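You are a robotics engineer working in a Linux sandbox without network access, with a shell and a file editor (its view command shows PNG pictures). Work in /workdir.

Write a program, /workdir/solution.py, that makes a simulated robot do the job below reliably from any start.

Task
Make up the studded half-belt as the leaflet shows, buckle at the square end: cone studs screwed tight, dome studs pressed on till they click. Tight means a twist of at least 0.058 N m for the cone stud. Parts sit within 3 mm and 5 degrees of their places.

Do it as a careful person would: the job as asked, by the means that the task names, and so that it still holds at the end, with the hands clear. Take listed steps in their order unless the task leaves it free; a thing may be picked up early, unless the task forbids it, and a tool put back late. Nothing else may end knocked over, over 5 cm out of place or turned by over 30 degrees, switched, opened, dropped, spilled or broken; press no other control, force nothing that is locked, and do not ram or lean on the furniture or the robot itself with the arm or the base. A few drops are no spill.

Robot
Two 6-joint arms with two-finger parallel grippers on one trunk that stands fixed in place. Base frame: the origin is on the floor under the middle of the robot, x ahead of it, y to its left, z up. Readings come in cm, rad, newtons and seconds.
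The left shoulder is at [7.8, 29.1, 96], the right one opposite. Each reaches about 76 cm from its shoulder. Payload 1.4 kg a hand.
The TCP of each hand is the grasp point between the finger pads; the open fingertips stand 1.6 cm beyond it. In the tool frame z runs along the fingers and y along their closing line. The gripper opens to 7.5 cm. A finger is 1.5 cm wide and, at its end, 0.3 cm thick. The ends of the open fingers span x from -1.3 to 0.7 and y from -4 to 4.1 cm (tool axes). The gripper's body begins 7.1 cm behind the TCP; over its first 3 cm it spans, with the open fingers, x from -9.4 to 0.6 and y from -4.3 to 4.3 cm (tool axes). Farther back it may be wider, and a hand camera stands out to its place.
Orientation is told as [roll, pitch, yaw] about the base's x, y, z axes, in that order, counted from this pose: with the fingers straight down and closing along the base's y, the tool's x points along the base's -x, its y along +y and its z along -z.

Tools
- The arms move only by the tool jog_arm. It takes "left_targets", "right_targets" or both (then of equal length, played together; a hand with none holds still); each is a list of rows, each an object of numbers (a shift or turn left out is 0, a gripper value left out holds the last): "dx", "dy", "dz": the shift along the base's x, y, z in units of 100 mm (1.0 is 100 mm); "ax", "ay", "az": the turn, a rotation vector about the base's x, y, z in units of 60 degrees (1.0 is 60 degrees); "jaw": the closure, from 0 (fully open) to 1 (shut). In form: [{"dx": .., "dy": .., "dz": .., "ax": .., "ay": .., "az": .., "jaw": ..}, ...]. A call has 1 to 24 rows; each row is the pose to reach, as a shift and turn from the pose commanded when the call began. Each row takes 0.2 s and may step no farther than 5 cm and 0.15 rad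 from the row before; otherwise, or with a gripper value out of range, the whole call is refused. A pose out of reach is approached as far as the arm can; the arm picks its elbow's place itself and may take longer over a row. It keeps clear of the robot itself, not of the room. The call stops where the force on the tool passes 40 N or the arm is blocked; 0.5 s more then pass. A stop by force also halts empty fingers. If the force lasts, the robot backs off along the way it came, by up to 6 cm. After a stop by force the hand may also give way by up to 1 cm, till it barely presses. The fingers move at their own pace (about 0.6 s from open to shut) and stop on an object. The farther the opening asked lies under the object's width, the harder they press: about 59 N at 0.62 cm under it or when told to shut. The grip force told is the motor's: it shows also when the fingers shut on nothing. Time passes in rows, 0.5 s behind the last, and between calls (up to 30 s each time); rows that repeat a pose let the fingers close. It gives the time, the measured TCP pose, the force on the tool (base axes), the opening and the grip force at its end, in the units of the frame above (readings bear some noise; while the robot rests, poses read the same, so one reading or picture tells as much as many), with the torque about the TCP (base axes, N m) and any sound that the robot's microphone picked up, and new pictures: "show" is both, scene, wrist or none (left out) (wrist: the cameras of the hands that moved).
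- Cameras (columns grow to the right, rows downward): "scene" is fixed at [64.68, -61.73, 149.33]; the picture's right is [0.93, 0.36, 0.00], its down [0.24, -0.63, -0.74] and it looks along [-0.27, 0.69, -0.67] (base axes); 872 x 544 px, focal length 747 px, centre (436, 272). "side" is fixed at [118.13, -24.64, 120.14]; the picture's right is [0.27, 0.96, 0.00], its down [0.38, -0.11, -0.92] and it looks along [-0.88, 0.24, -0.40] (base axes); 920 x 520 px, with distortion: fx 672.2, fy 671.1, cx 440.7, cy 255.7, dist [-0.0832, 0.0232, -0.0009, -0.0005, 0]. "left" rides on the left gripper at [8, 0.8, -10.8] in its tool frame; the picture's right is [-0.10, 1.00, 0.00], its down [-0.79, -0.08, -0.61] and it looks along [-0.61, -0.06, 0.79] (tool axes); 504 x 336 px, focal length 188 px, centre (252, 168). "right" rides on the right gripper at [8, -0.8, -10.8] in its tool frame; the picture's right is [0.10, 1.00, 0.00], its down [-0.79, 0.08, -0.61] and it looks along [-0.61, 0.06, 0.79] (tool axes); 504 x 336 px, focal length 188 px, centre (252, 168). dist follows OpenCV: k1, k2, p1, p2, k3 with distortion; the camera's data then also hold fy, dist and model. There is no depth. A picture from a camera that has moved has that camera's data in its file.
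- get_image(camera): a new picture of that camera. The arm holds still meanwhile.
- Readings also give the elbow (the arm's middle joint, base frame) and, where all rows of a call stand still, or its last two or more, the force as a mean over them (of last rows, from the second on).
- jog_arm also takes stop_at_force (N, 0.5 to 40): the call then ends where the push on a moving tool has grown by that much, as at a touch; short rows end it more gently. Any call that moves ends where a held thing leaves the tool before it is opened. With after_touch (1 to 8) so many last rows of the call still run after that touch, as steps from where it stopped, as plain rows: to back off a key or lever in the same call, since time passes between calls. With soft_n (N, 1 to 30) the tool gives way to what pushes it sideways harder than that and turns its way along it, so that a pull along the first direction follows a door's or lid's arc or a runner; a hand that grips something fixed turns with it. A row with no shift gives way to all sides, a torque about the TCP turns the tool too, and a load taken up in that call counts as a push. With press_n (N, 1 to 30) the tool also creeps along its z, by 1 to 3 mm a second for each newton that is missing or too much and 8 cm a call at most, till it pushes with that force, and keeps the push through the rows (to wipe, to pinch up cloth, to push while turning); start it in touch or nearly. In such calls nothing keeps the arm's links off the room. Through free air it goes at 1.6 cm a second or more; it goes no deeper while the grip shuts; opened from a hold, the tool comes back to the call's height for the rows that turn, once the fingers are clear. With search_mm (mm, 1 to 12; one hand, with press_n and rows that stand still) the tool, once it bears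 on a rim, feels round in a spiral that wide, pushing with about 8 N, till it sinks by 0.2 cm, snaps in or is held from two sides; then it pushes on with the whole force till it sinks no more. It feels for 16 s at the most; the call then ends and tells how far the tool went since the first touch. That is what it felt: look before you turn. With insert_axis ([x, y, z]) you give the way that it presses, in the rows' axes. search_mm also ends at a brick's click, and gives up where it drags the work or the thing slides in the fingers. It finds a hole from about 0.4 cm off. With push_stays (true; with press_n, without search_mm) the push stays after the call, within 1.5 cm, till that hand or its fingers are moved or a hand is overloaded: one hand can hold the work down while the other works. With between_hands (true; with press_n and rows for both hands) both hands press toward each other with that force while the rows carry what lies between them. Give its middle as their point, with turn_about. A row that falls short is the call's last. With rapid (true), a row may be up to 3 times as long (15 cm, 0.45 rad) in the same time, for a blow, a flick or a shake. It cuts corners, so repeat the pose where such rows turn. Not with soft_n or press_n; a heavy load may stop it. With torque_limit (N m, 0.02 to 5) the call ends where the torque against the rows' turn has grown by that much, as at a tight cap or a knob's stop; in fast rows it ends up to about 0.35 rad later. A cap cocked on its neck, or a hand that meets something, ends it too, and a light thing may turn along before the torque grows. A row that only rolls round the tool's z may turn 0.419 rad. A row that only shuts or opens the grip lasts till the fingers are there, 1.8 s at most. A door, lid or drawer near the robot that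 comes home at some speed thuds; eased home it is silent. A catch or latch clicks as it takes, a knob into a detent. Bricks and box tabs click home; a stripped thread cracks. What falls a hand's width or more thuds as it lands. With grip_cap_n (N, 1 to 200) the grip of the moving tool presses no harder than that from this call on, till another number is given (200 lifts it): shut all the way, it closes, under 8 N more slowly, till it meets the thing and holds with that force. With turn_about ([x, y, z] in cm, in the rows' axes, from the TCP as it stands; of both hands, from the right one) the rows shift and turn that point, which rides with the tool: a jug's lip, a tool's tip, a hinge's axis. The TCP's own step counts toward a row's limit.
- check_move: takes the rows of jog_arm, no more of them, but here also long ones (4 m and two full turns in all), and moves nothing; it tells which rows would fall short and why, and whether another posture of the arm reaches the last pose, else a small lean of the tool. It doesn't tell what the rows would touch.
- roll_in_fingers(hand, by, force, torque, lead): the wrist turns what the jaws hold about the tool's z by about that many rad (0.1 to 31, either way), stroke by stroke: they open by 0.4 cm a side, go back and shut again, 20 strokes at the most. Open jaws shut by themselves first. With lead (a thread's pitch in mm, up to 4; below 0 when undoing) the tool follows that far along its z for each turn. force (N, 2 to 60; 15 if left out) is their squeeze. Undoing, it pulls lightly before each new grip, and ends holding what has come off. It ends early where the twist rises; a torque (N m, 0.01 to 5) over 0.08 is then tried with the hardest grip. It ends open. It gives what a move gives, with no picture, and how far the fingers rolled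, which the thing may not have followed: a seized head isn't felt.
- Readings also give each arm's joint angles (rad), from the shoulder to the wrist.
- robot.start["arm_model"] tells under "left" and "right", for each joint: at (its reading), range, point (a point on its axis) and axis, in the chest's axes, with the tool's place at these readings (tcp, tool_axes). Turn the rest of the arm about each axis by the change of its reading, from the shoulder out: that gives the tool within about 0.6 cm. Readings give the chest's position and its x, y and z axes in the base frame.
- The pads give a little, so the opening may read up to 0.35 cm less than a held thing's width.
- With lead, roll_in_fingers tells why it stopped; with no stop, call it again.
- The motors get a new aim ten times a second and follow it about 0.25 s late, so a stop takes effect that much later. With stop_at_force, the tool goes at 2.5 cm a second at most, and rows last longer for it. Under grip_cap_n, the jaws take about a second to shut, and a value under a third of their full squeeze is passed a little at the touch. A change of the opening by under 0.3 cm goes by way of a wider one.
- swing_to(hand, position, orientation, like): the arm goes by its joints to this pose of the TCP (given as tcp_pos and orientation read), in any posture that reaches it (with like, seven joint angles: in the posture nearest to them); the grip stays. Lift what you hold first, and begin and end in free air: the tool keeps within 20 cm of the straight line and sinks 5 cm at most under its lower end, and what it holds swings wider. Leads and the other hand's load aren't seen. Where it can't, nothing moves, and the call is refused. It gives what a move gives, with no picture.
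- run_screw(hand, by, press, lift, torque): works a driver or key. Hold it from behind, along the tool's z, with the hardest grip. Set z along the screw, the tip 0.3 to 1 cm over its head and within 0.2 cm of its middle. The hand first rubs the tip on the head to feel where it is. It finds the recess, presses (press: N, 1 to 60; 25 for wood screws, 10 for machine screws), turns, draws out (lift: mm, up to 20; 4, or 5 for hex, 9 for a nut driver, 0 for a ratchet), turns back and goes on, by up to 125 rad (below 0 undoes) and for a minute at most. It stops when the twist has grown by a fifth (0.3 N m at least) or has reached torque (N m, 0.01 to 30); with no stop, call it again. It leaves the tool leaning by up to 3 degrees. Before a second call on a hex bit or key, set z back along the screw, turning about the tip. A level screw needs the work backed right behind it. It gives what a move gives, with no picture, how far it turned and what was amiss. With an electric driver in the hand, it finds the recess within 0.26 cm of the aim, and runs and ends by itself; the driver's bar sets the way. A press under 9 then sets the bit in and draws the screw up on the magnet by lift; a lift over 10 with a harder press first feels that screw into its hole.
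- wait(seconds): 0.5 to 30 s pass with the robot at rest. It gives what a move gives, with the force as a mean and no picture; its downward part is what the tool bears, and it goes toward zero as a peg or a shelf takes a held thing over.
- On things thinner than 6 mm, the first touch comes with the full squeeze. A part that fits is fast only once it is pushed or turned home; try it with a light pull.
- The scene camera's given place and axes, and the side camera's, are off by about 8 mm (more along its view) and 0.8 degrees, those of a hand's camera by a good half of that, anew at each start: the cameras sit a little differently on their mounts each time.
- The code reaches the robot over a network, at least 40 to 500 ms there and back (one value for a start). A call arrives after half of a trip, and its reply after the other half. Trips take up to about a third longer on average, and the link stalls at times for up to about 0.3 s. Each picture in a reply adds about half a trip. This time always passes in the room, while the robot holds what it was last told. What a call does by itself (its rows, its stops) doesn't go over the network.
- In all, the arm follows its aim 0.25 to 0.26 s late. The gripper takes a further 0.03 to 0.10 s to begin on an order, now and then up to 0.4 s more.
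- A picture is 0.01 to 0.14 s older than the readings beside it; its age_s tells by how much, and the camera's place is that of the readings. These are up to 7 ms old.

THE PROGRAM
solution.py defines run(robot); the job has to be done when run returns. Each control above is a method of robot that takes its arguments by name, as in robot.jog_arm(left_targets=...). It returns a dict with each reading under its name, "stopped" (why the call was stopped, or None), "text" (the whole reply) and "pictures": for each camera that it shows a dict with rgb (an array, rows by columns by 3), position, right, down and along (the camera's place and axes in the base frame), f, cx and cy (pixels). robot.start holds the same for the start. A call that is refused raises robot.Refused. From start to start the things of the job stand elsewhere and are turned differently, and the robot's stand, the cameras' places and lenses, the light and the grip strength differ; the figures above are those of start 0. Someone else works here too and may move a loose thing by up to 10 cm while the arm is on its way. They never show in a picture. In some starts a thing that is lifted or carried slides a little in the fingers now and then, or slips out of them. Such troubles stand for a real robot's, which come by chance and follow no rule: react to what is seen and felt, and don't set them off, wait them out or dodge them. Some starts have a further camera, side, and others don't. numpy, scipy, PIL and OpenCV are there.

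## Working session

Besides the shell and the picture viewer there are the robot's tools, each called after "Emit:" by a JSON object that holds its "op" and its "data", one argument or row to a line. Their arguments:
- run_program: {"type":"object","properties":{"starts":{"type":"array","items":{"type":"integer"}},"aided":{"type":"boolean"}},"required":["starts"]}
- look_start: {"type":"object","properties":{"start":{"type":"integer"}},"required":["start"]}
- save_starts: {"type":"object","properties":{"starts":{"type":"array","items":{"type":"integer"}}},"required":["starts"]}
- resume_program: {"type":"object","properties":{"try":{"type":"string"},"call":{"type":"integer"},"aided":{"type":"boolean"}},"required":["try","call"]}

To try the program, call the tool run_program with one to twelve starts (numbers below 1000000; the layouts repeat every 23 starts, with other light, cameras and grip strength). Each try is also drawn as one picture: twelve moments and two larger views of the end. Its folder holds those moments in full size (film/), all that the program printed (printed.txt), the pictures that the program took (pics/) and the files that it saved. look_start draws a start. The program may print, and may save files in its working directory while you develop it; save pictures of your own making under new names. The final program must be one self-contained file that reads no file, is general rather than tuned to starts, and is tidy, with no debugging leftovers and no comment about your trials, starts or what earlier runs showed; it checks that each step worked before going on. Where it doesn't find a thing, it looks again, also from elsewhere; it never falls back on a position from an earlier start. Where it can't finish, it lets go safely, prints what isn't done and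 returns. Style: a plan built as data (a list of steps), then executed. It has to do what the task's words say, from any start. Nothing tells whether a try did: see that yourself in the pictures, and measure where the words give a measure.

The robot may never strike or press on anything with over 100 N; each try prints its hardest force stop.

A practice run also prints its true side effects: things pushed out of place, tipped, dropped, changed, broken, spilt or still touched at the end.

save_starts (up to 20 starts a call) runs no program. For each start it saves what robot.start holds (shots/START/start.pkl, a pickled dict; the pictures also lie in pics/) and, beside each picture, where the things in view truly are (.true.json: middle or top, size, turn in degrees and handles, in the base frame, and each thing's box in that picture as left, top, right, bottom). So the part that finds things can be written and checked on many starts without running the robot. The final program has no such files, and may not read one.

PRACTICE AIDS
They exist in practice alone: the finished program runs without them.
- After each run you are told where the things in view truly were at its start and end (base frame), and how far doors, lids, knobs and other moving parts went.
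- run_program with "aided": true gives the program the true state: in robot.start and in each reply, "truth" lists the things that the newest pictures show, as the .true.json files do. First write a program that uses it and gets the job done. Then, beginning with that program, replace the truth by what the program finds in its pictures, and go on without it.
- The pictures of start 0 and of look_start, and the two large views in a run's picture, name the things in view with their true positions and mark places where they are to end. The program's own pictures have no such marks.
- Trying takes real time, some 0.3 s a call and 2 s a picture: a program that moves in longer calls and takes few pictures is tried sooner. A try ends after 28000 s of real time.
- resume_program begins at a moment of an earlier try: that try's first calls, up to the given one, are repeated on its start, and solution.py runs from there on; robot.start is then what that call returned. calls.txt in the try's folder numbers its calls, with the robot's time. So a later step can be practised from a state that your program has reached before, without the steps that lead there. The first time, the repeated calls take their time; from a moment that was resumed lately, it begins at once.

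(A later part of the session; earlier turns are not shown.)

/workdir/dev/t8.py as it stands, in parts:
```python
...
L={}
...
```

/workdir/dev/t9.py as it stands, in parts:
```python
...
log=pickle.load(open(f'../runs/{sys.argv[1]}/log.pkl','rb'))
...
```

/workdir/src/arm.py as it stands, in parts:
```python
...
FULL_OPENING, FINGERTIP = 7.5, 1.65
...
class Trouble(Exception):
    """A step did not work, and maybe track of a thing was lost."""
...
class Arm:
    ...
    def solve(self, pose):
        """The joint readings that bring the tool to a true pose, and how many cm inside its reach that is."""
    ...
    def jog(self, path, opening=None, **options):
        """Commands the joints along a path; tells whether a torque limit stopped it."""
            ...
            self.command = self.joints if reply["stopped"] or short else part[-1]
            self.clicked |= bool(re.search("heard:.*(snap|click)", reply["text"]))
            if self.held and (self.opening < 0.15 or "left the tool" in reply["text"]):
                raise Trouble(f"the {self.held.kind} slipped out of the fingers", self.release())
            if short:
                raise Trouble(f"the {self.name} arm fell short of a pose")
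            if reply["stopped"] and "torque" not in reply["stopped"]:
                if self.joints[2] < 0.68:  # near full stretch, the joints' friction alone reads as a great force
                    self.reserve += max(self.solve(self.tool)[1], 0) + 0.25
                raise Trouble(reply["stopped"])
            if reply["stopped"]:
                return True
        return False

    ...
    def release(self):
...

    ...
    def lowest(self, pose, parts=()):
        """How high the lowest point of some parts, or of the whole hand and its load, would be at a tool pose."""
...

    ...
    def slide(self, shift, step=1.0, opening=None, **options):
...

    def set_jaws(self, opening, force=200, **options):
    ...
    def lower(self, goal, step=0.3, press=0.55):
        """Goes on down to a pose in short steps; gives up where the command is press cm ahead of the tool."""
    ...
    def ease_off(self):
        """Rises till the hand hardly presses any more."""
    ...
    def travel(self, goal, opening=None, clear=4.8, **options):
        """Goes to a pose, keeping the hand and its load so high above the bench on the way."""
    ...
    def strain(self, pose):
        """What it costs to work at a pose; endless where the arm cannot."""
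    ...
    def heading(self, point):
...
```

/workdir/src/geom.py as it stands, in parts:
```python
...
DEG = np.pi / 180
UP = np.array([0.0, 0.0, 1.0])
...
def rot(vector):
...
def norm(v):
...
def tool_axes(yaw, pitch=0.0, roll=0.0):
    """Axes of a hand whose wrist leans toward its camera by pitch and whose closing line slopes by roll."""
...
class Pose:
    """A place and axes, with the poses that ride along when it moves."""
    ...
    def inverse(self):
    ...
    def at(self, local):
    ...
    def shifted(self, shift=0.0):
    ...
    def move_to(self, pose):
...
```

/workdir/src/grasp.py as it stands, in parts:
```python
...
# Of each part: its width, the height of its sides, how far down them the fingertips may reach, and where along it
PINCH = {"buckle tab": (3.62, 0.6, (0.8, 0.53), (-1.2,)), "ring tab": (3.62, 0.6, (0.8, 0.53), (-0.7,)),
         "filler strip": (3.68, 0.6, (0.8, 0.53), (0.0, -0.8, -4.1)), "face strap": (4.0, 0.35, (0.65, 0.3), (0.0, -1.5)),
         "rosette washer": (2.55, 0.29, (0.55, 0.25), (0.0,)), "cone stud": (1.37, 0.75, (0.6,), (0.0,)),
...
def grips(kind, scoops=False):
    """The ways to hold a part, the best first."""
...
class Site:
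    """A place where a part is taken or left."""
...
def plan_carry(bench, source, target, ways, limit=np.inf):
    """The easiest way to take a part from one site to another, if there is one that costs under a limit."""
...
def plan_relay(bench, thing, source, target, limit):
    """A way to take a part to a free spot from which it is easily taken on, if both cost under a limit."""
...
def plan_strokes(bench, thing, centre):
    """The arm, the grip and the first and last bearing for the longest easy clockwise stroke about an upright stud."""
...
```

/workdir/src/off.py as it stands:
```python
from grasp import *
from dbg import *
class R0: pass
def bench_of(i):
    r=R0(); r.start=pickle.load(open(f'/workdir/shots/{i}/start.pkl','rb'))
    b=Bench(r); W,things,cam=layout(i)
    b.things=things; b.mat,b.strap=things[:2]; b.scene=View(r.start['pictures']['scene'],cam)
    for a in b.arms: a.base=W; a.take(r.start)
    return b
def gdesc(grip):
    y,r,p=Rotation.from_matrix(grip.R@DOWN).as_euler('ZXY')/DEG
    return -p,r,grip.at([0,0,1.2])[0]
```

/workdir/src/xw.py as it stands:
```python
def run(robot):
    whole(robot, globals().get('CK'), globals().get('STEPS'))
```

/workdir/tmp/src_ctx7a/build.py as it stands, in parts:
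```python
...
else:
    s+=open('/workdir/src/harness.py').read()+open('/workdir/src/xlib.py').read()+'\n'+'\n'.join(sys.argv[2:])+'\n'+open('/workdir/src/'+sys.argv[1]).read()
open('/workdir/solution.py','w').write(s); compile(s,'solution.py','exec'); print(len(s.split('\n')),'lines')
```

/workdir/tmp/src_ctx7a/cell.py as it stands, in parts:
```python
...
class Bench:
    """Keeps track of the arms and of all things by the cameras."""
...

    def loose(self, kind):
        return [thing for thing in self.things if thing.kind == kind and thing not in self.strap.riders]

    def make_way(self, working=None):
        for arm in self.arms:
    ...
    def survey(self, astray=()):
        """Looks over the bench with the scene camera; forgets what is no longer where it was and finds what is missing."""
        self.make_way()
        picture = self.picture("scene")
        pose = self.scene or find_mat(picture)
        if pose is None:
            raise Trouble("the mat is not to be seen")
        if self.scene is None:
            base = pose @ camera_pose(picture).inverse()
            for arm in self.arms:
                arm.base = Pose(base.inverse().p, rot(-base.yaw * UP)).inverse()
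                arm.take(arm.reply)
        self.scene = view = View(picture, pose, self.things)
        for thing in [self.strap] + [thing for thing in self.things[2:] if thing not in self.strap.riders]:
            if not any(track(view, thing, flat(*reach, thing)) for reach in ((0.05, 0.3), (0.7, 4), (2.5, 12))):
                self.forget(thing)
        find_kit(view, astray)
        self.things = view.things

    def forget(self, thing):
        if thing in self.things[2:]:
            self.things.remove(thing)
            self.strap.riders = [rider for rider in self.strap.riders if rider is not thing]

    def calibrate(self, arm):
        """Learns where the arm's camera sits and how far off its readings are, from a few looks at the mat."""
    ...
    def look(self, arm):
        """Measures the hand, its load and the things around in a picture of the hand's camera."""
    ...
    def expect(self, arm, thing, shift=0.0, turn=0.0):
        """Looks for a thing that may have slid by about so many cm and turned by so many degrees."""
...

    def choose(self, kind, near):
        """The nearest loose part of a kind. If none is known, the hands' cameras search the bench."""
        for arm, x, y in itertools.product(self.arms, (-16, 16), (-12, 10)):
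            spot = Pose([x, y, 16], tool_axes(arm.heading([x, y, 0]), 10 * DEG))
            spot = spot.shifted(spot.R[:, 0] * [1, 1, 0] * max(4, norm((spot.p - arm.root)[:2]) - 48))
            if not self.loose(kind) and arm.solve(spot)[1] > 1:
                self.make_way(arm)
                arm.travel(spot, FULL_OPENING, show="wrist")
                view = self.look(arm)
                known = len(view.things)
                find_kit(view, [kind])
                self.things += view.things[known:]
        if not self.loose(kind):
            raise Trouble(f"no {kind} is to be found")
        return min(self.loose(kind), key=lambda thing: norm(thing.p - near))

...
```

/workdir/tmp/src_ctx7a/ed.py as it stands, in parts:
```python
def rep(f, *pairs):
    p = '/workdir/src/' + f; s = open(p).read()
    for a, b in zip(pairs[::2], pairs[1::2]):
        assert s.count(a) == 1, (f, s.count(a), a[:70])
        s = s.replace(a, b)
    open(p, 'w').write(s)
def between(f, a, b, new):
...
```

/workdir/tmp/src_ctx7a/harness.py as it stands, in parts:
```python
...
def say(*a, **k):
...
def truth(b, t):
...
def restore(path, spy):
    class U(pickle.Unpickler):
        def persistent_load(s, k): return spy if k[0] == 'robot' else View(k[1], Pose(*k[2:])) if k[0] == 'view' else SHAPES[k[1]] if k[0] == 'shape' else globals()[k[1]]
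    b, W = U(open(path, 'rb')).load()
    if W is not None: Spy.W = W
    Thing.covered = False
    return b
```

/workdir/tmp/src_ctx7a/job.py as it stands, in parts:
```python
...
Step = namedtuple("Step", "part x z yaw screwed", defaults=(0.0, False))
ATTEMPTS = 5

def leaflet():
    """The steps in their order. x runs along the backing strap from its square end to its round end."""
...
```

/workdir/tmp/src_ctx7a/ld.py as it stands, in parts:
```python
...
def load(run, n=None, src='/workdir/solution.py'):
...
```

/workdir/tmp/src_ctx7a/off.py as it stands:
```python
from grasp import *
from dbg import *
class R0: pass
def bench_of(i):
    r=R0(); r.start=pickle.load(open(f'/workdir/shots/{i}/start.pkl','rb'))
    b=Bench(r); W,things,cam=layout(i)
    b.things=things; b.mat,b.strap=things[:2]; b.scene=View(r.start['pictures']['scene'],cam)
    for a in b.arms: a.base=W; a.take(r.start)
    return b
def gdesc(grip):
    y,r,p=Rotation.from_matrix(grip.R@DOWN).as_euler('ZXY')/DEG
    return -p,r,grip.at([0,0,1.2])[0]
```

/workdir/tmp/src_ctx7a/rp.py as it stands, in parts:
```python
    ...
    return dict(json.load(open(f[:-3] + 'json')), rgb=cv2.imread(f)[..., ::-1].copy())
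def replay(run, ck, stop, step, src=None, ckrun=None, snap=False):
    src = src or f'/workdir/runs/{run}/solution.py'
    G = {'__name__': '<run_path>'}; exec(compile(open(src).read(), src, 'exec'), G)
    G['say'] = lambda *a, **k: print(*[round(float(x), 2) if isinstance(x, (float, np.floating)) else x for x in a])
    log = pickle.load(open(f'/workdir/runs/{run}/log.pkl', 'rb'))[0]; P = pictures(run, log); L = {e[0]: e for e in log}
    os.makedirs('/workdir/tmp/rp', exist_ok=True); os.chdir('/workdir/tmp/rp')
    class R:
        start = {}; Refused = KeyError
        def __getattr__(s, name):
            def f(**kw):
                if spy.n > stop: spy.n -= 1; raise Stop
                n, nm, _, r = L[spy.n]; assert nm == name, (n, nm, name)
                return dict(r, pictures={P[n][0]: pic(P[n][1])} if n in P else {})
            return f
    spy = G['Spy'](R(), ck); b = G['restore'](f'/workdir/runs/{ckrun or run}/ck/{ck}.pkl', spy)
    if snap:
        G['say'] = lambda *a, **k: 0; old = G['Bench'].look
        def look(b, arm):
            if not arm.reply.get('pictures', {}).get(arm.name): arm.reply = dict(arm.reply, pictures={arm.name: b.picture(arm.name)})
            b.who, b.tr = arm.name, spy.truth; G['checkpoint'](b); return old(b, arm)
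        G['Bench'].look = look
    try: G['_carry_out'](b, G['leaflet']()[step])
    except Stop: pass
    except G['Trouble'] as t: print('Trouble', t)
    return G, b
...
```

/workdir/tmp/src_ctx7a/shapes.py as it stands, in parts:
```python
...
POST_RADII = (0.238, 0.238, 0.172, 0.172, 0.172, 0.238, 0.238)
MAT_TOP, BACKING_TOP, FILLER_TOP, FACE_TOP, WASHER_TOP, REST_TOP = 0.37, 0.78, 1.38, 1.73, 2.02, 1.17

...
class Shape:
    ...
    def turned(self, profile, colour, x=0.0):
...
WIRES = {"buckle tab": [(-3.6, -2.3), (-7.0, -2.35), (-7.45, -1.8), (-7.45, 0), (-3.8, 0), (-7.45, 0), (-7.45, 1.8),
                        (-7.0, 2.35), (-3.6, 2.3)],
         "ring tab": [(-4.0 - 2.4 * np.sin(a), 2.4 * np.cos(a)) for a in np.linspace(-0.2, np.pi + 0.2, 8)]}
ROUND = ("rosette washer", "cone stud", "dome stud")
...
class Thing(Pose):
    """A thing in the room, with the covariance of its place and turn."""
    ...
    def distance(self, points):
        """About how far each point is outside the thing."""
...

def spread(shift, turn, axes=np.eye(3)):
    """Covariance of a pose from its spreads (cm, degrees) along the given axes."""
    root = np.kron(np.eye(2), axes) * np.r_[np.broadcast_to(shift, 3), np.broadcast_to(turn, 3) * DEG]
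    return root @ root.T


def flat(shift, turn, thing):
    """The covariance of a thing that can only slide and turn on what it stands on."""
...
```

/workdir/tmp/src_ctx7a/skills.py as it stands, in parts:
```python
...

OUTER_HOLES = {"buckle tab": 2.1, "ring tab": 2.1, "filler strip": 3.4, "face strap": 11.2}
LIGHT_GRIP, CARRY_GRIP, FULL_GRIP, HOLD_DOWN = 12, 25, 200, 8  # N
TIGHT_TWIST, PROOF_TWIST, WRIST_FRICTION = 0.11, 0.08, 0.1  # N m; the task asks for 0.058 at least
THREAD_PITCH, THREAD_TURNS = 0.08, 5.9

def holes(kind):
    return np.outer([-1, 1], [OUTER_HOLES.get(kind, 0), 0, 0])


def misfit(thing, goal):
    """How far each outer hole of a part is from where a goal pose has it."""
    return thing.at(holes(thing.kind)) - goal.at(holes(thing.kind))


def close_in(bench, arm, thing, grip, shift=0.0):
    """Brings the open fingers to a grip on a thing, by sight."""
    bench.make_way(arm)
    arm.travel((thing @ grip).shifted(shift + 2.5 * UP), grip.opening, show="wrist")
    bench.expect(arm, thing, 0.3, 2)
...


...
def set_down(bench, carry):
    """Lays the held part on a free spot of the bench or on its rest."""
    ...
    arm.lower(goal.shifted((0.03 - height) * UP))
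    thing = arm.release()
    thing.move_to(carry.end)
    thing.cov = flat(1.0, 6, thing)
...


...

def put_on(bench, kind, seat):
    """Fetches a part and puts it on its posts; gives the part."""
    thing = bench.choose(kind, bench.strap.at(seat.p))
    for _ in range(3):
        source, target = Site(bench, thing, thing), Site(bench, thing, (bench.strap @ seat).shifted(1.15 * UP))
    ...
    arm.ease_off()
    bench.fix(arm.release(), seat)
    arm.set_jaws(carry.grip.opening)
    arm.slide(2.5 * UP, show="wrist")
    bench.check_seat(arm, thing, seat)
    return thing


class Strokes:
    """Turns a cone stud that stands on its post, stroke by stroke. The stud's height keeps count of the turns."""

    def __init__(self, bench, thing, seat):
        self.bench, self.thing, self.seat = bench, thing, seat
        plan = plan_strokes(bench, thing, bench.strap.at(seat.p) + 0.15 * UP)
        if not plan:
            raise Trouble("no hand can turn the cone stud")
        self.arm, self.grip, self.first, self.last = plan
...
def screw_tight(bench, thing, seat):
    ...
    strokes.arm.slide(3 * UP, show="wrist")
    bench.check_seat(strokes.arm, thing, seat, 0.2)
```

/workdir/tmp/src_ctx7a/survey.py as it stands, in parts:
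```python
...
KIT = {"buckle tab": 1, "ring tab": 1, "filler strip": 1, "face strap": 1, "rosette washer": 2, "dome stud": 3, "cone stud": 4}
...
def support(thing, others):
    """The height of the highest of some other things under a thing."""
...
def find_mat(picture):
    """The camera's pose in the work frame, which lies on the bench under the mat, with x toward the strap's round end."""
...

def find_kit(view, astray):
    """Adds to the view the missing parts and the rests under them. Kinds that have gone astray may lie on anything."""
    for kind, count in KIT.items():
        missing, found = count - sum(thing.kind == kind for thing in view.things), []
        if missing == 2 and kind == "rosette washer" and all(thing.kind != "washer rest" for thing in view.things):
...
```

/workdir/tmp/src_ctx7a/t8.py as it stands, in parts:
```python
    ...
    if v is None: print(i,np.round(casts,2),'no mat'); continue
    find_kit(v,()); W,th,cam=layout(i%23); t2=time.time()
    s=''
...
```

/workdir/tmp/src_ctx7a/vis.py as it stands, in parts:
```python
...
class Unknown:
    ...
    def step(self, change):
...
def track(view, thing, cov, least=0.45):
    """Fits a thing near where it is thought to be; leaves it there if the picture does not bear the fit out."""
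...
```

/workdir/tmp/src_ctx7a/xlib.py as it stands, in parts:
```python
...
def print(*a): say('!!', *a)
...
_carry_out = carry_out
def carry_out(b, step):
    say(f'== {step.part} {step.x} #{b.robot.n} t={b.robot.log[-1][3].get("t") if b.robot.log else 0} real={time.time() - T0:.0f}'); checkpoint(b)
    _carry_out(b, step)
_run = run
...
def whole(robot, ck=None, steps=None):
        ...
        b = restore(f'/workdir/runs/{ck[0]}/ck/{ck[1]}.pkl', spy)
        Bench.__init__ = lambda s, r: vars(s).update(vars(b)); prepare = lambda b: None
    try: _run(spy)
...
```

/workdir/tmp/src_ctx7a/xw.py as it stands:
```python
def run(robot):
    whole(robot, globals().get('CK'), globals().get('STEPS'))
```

```bash
cd /workdir/src; export OPENBLAS_NUM_THREADS=1; cat > /tmp/e.py <<'E'
import sys; sys.path.insert(0,'/workdir/src')
from ed import *
rep('arm.py','''                    self.reserve += max(self.solve(self.tool)[1], 0) + 0.25
''','''                    self.reserve += max(self.solve(self.tool)[1], 0) + 0.25
                    self.jog([self.solve(self.tool)[0]])
''')
rep('cell.py','''    def loose(self, kind):
        return [thing for thing in self.things if thing.kind == kind and thing not in self.strap.riders]

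''','',
'''        for thing in [self.strap] + [thing for thing in self.things[2:] if thing not in self.strap.riders]:
            if not any(track(view, thing, flat(*reach, thing)) for reach in ((0.05, 0.3), (0.7, 4), (2.5, 12))):
                self.forget(thing)
''','''        for thing in [thing for thing in self.things if thing not in self.strap.riders]:
            if not any(track(view, thing, flat(*reach, thing)) for reach in ((0.05, 0.3), (0.7, 4), (2.5, 12))):
                self.forget(thing)
                if thing in self.things and (pose := find_mat(picture)):
                    thing.move_to(view @ pose.inverse())
''',
'''            self.strap.riders = [rider for rider in self.strap.riders if rider is not thing]
''','''            self.set_riders([rider for rider in self.strap.riders if rider is not thing])

    def set_riders(self, riders):
        """Notes which parts are on the backing strap."""
        self.strap.riders, faced = riders, any(rider.kind == "face strap" for rider in riders)
        for rider in riders:
            rider.covered = faced and rider.p[2] < BACKING_TOP + 0.3
''')
between('cell.py','    def choose(self','','''    def hover(self, point, distance, swing=0):
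        """Has the hand that can do so most easily point at a place from a distance; gives its arm."""
        options = []
        for arm, pitch in itertools.product(self.arms, range(-20, 51, 10)):
            axes = tool_axes(arm.heading(point) + swing * DEG, pitch * DEG)
            pose = Pose(point - distance * axes[:, 2], axes)
            pose = pose.shifted(max(0, 5 - arm.lowest(pose)) * UP)
            options.append((arm.strain(pose) + (pitch / 20) ** 2, arm, pose))
        cost, arm, pose = min(options, key=lambda option: option[0])
        if cost == np.inf:
            raise Trouble("no hand gets near enough to look")
        self.make_way(arm)
        arm.travel(pose, FULL_OPENING, show="wrist")
        return arm

    def choose(self, kind, seat):
        """The unused part of a kind that is nearest to a seat. If none is known, the hands' cameras search the bench."""
        spots, goal = list(itertools.product((0, -18, 16), (-12, 8), [0])), self.strap.at(seat.p)
        while True:
            for thing in sorted(self.things, key=lambda thing: norm(thing.p - goal)):
                if thing.kind == kind and (thing not in self.strap.riders or norm(thing.p - goal) < 1.5):
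                    return thing
            if not spots:
                raise Trouble(f"no {kind} is to be found")
            with contextlib.suppress(Trouble):
                view = self.look(self.hover(np.array(spots.pop(0)), 13))
                known = len(view.things)
                find_kit(view, [kind], [kind])
                self.things += view.things[known:]

    def examine(self, thing):
        """Measures from two sides how a part lies."""
        self.set_riders([rider for rider in self.strap.riders if rider is not thing])
        self.strap.cov = flat(0.2, 1, self.strap)
        thing.cov = spread(0.3, 0) if thing.kind in ROUND else spread(0.4, (6, 6, 3))
        for swing in (-25, 25):
            self.expect(self.hover(thing.p, 6, swing), thing, 0.1, 1)
        level = support(thing, self.things)
        if thing.tilt < 3 * DEG and abs(thing.p[2] - level) < 0.2:
            thing.move_to(Pose([*thing.p[:2], level], rot(thing.yaw * UP)))
            thing.cov = flat(0.1, 1, thing)

    def sits(self, thing, seat, high=0.0):
        """Whether a part is in its seat, or straight over it by no more than a height."""
        off = misfit(thing, self.strap @ seat)
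        if thing.kind not in WIRES and norm(off).max() > OUTER_HOLES.get(thing.kind, 0):
            off = misfit(thing, self.strap @ seat.turned(np.pi * UP, seat.p))
        off[:, 2] -= np.clip(off[:, 2], 0, high)
        return norm(off).max() < 0.3 and thing.tilt < 4 * DEG

    def fix(self, thing, seat):
        """Notes that a part now rides on the backing strap."""
        thing.move_to(self.strap @ seat)
        thing.cov = flat(0.03, 0.3, thing)
        self.set_riders([rider for rider in self.strap.riders if rider is not thing] + [thing])

    def check_seat(self, arm, thing, seat):
        """Makes sure that a part lies where it belongs on the backing strap."""
        self.fix(thing, seat)
        view = self.expect(arm, self.strap, 0.2, 1)
        found = track(view, thing, spread((0.04, 0.04, 0.25), 0 if thing.kind in ROUND else (2, 2, 0.5)))
        say('    seat', thing.kind, found, thing.match, thing.p - self.strap.at(seat.p), thing.tilt / DEG, 'strap', self.strap.p, self.strap.yaw / DEG, truth(self, thing))
        if not found or not self.sits(thing, seat):
            self.examine(thing)
        if not self.sits(thing, seat):
            raise Trouble(f"the {thing.kind} does not sit in its place")
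        self.fix(thing, seat)
''')
between('skills.py','def holes(kind):','def close_in','')
rep('skills.py','OUTER_HOLES = {"buckle tab": 2.1, "ring tab": 2.1, "filler strip": 3.4, "face strap": 11.2}\n','',
'''def put_on(bench, kind, seat):
    """Fetches a part and puts it on its posts; gives the part."""
    thing = bench.choose(kind, bench.strap.at(seat.p))
''','''def put_on(bench, thing, seat):
    """Fetches a part and puts it on its posts."""
    kind = thing.kind
''','''    bench.fix(arm.release(), seat)
''','''    arm.release()
''','''    bench.check_seat(arm, thing, seat)
    return thing
''','''    bench.check_seat(arm, thing, seat)


def is_on(bench, thing, seat):
    """Whether a close look shows that a part has got onto its posts already."""
    bench.examine(thing)
    thread = (THREAD_TURNS * THREAD_PITCH) * (thing.kind == "cone stud")
    if not bench.sits(thing, seat, thread) or thing.kind == "dome stud" and not any(arm.clicked for arm in bench.arms):
        return False
    bench.fix(thing, seat.shifted(np.clip(thing.p[2] - seat.p[2] - 0.15, 0, thread) * UP))
    return True
''','bench.check_seat(strokes.arm, thing, seat, 0.2)','bench.check_seat(strokes.arm, thing, seat)')
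rep('shapes.py','MAT_TOP, BACKING_TOP, FILLER_TOP,','OUTER_HOLES = {"buckle tab": 2.1, "ring tab": 2.1, "filler strip": 3.4, "face strap": 11.2}\nMAT_TOP, BACKING_TOP, FILLER_TOP,',
'def spread(shift','''def holes(kind):
    return np.outer([-1, 1], [OUTER_HOLES.get(kind, 0), 0, 0])


def misfit(thing, goal):
    """How far each outer hole of a part is from where a goal pose has it."""
    return thing.at(holes(thing.kind)) - goal.at(holes(thing.kind))


def spread(shift''')
rep('survey.py','def find_kit(view, astray):','def find_kit(view, kinds, astray):','''    for kind, count in KIT.items():
        missing, found = count -''','''    for kind in kinds:
        missing, found = KIT[kind] -''')
rep('cell.py','find_kit(view, astray)','find_kit(view, KIT, astray)')
rep('grasp.py','(0.8, 0.53), (-1.2,))','(0.8, 0.53), (-1.2, -2.8, 0.6, 2.4))','(0.8, 0.53), (-0.7,))','(0.8, 0.53), (-0.7, -2.4, 1.0, 2.7))','(0.0, -0.8, -4.1)','(0.0, -0.8, -2.4, 2.4, -4.1)','(0.0, -1.5))','(0.0, -1.5, 3.0))')
between('job.py','def carry_out','','''def carry_out(bench, step, again):
    seat = Pose([step.x, 0, step.z], rot(step.yaw * UP))
    thing = bench.choose(step.part, seat)
    if not (again and is_on(bench, thing, seat)):
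        put_on(bench, thing, seat)
    if step.screwed:
        screw_tight(bench, thing, seat)
    for arm in bench.arms:
        arm.clicked, arm.awkward = False, []


def prepare(bench, again):
    if not again:
        bench.survey()
    for arm in bench.arms[::-1]:
        bench.make_way(arm)
        bench.calibrate(arm)


def empty_hands(bench):
    """Puts back whatever is still held, unless it is on a post, and lifts the open hands clear."""
    for arm in bench.arms:
        if arm.held and bench.strap.distance(arm.held.at(holes(arm.held.kind))).min() > 0.03:
            with contextlib.suppress(Trouble):
                set_down(bench, arm.carry if isinstance(arm.carry.grip, Scoop) else arm.carry._replace(end=arm.carry.start))
        if arm.held:
            arm.lower(arm.tool.shifted(-arm.lowest(arm.tool) * UP))
            arm.release()
        if arm.lowest(arm.tool) < 4:
            arm.ease_off()
            arm.set_jaws(min(arm.opening + 1.2, FULL_OPENING))
            arm.slide(4 * UP)


def persist(bench, action, kinds=()):
    """Tries an action till it works; in between, frees the hands and looks where everything is."""
    for attempt in range(ATTEMPTS):
        try:
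            if attempt:
                empty_hands(bench)
                bench.survey(kinds)
            return action(attempt > 0)
        except (Trouble, bench.robot.Refused) as trouble:
            print("Trouble:", trouble)
            bench.forget(getattr(trouble, "lost", None))
            for arm in bench.arms:
                arm.awkward.append(arm.joints)
    raise Trouble("giving up")


def run(robot):
    bench, plan = Bench(robot), leaflet()
    try:
        persist(bench, functools.partial(prepare, bench))
        while plan:
            persist(bench, functools.partial(carry_out, bench, plan[0]), [plan[0].part])
            plan.pop(0)
    except Trouble:
        with contextlib.suppress(Trouble, robot.Refused):
            empty_hands(bench)
    with contextlib.suppress(Trouble, robot.Refused):
        bench.make_way()
    print("Not done: " + ", ".join(step.part for step in plan) if plan else "The half-belt is made up.")
''')
rep('job.py','ATTEMPTS = 5','ATTEMPTS = 7')
rep('xlib.py','def carry_out(b, step):','def carry_out(b, step, again):','_carry_out(b, step)','_carry_out(b, step, again)','prepare = lambda b: None','prepare = lambda b, a: None')
rep('rp.py',"G['leaflet']()[step])","G['leaflet']()[step], again)","snap=False)","snap=False, again=False)")
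rep('harness.py','    Thing.covered = False\n','    Thing.covered = False\n    for a in b.arms: vars(a).setdefault("reserve", 0.36); vars(a).setdefault("awkward", [])\n')
E
python /tmp/e.py; sed -i 's/find_kit(v,())/find_kit(v,KIT,())/' t8.py t9.py; cat t7.py | head -30; cat > moved.py <<'E'
import pickle,numpy as np,glob,sys
for f in sorted(glob.glob(f'/workdir/runs/{sys.argv[1]}*/log.pkl')):
    d=pickle.load(open(f,'rb')); log=d[0] if isinstance(d,tuple) else d
    seen={}
    for n,name,kw,r in log:
        if not r.get('truth') or not (name=='get_image' or kw.get('show')=='wrist'): continue
        for t in r['truth']:
            c=np.array(t['centre']); L=seen.setdefault(t['name'],[])
            if not L or min(np.linalg.norm(c-x) for x in L)>1.5:
                if n>12 and t['foot_top_z'][0]<74.3 and 'box' not in t['name'] and len(L): print(f[14:26],n,t['name'],c,t.get('tilt'))
                L.append(c)
E
python moved.py '0[23]' | cut -c1-90 | head -40
```

```text
import pickle,numpy as np,cv2
from arm import *
np.set_printoptions(precision=3,suppress=True,linewidth=200)
for run in ('024_start6','024_start0'):
  log,looks=pickle.load(open(f'/workdir/runs/{run}/log.pkl','rb'))
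  for nm,side in (('left',1),('right',-1)):
    rd=lambda r: Pose(r[nm+'_tcp_pos'],Rotation.from_euler('xyz',r[nm+'_orientation']).as_matrix()@DOWN)
    cmd=None; D=[]
    for n,name,kw,r in log:
        if name!='jog_arm' or nm+'_targets' not in kw: continue
        if cmd is None: cmd=forward_kinematics(side,np.array([-.45,0,1.8,1.35,np.pi/2,0]))[0]; continue
        if r['stopped']: break
        x=kw[nm+'_targets'][-1]; cmd=Pose(cmd.p+10*np.array([x['dx'],x['dy'],x['dz']]),rot(np.array([x['ax'],x['ay'],x['az']])*60*DEG)@cmd.R)
        qc=inverse_kinematics(side,cmd)[0]; qm=inverse_kinematics(side,rd(r))[0]
        pose,points,axes=forward_kinematics(side,qm)
        centres = np.vstack([(points[1:4] + points[2:5]) / 2, points[5] + np.outer([3.5, 8.0], pose.R[:, 2])])
        moments = np.cross(centres - points[:, None], -0.0981 * UP) * LINK_MASSES[:, None]
        load = np.triu(np.einsum("jlk,jk->jl", moments, axes), -1).sum(1)
        D.append(np.r_[qc-qm,load,np.cross(axes,pose.p-points)[:,2]/100*r[nm+'_wrist_force'][2],r[nm+'_wrist_force'][2]])
    D=np.array(D)
    if len(D)<20: continue
    print(run,nm)
    for j in range(1,6):
        X=np.c_[D[:,6+j],D[:,12+j],np.ones(len(D))]; c=np.linalg.lstsq(X,D[:,j]*1000,rcond=None)[0]
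        print(' ',j,'mrad/Nm grav, force, const',c,'mean dq %.1f load %.2f sd %.2f res %.1f'%(D[:,j].mean()*1000,D[:,6+j].mean(),D[:,6+j].std(),(D[:,j]*1000-X@c).std()))
020_start18/ 126 strap rest [76.  -6.9 74.6] 0Traceback (most recent call last):
  File "/workdir/src/moved.py", line 10, in <module>
    if n>12 and t['foot_top_z'][0]<74.3 and 'box' not in t['name'] and len(L): print(f[14:26],n,t['name'],c,t.get('tilt'))
                ~^^^^^^^^^^^^^^
KeyError: 'foot_top_z'
```

```bash
cd /workdir/src; export OPENBLAS_NUM_THREADS=1; sed -i "s/t\['foot_top_z'\]\[0\]/t.get('foot_top_z',[99])[0]/" moved.py; python moved.py '0[23]' | grep -v filler | cut -c1-90 | head -20; cat > t12.py <<'E'
from off import *
from job import leaflet
for i in map(int,sys.argv[1:]):
    b=bench_of(i); s=f'{i} park {-b.arms[0].home[0]} {-b.arms[1].home[0]}:'; t=time.time()
    for step in leaflet():
        seat=Pose([step.x,0,step.z],rot(step.yaw*UP)); thing=b.choose(step.part,seat)
        source, target = Site(b, thing, thing), Site(b, thing, (b.strap @ seat).shifted(1.15 * UP))
        c = plan_carry(b, source, target, grips(thing.kind)); limit = c.cost - 2 if c else 40
        r = limit > 4 and plan_relay(b, thing, source, target, limit)
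        s+=f' {c.arm.name[0]}{c.cost:.0f}' if c else ' X'
        if r: s+=f'({type(r.grip).__name__[0]}{r.arm.name[0]}{r.cost:.0f}@{r.end.p[0]:.0f},{r.end.p[1]:.0f})'
        b.fix(thing,seat)
        if step.screwed:
            p=plan_strokes(b,thing,thing.p+0.15*UP); s+='/%d'%((p[2]-p[3])/DEG) if p else '/X'
    print(s,'%.0fs'%(time.time()-t),flush=True)
E
(python t12.py $(seq 0 2 22) > /tmp/a.txt 2>&1 & python t12.py $(seq 1 2 22) > /tmp/b.txt 2>&1; wait); cat /tmp/a.txt /tmp/b.txt | sort -n
```

```text
020_start18/ 126 strap rest [76.  -6.9 74.6] 0
020_start18/ 547 cone stud [ 39.2 -15.9  74.5] 115
024_start0/l 17 strap rest [48.  25.5 74.6] 0
024_start0/l 33 strap rest [65.1 10.1 74.6] 0
024_start0/l 50 strap rest [ 54.  -11.8  74.6] 0
024_start18/ 36 strap rest [76.  -6.9 74.6] 0
024_start18/ 36 strap rest [ 60.5 -24.1  74.6] 0
024_start6/l 31 strap rest [72.7  0.8 74.6] 0
024_start6/l 72 strap rest [ 56.5 -16.7  74.6] 0
024_start6/l 326 cone stud [37.2 -6.2 75. ] 0
024_start6/l 326 dome stud [40.   5.3 74.6] 0
024_start6/l 326 dome stud [39.1 -7.  74.6] 0
024_start6/l 326 washer rest [40.1 -5.7 74.6] 0
024_start6/l 326 backing strap [47.6  9.9 75.7] 2
024_start6/l 329 backing strap [48.1 11.4 75.7] 1
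030_start23/ 66 strap rest [65.1 10.1 74.6] 0
030_start23/ 89 strap rest [ 54.  -11.8  74.6] 0
030_start26/ 17 strap rest [62.9 10.6 74.6] 0
030_start26/ 32 strap rest [ 64.5 -15.9  74.6] 0
030_start28/ 28 strap rest [62.3  9.2 74.6] 0
0 park 0.45 0.45: l0 l2 l1 l0 l0 l1 l1/119 l0/140 l0/160 l0/160 l0 l0 l0 15s
1 park 0.45 0.45: l0 l26(Sl11@-24,-10) r5 l1 r0 r1 r1/99 r1/119 r0/140 r0/160 r0 r0 r0 35s
2 park 0.45 0.45: l0 l10 r4 l0 l0 r1 r1/119 r0/130 l0/160 r0/160 r0 r0 r0 22s
3 park 0.45 1.6: l1 r8 r1 l8 l0 r0 r0/160 r0/160 l0/159 l0/160 r0 r0 r0 18s
4 park 0.45 0.45: l0 l6 l1 l0 l0 l1 l1/119 l0/140 l0/160 l0/160 l0 l0 l0 13s
5 park 0.45 0.45: l1 r11 r1 l8 l0 r0 r0/159 r0/160 l0/159 l0/160 r0 r0 r0 24s
6 park 0.45 0.45: l0 l24(Sr8@-28,0) l5 l0 l0 r1 r1/100 l1/110 l0/160 l0/160 l0 l0 l0 25s
7 park 0.45 0.45: l0 l12 l1 l0 l0 l2 r1/100 l1/110 l0/160 r1/160 r1 l0 l0 29s
8 park 0.45 1.0: l1 l7 l1 l0 l0 r0 r0/140 l0/150 l0/160 l0/160 l0 l0 l0 17s
9 park 0.45 0.45: l0 l3 r4 l0 r0 r1 r1/119 r0/130 l0/160 l0/160 r0 r0 r0 19s
10 park 0.45 0.45: l1 l6 l1 l0 l0 r0 r0/140 l0/150 l0/160 l0/160 l0 l0 l0 21s
11 park 0.45 0.45: l0 l4 l4 l0 l0 r2 r1/99 l1/110 l0/160 l0/160 l0 l0 l0 14s
12 park 0.45 0.45: l1 r4 r1 l4 l0 r0 r0/160 r0/159 l0/160 l0/159 r0 r0 r0 18s
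13 park 0.45 0.45: l0 X(Sr10@-24,10) r4 l0 l0 r1 r1/119 r0/130 l0/160 l0/160 r0 r0 l0 35s
14 park 0.45 0.45: l0 l11 r4 l0 l0 r1 r1/119 r0/130 l0/160 r0/160 r0 r0 l0 29s
15 park 0.45 0.45: l0 l10 l3 l0 l0 r1 r1/99 l1/110 l0/160 l0/160 l1 l0 l0 26s
16 park 0.45 1.6: r0 r1 r1 r3 l0 r0 r0/159 r0/159 r0/160 l0/160 r0 r0 r0 17s
17 park 0.45 0.45: l0 X(Sr12@-24,8) r5 l1 r0 r1 r1/99 r1/120 r0/140 r0/160 r0 r0 r0 34s
18 park 0.45 0.45: l0 X(Sr12@-26,6) r5 l1 r0 r1 r1/99 r1/119 r0/140 r0/160 r0 r0 r0 33s
19 park 0.45 0.45: l0 l10 l2 l0 l0 r1 r1/99 l1/110 l0/160 l0/160 l0 l0 l0 26s
20 park 0.45 0.45: l0 l11 r4 l1 l0 r1 r1/119 r0/130 l0/160 l0/160 r0 r0 l0 29s
21 park 0.45 0.45: l0 l8 r9 l1 l0 r2 r2/80 r1/90 l0/160 l0/160 r1 l0 l0 30s
22 park 0.45 0.45: l0 l7 l4 l0 l0 l1 l1/100 l0/130 l0/160 l0/160 l0 l0 l0 22s
```

```bash
cd /workdir/src; python build.py xw.py
```

```text
1815 lines
```

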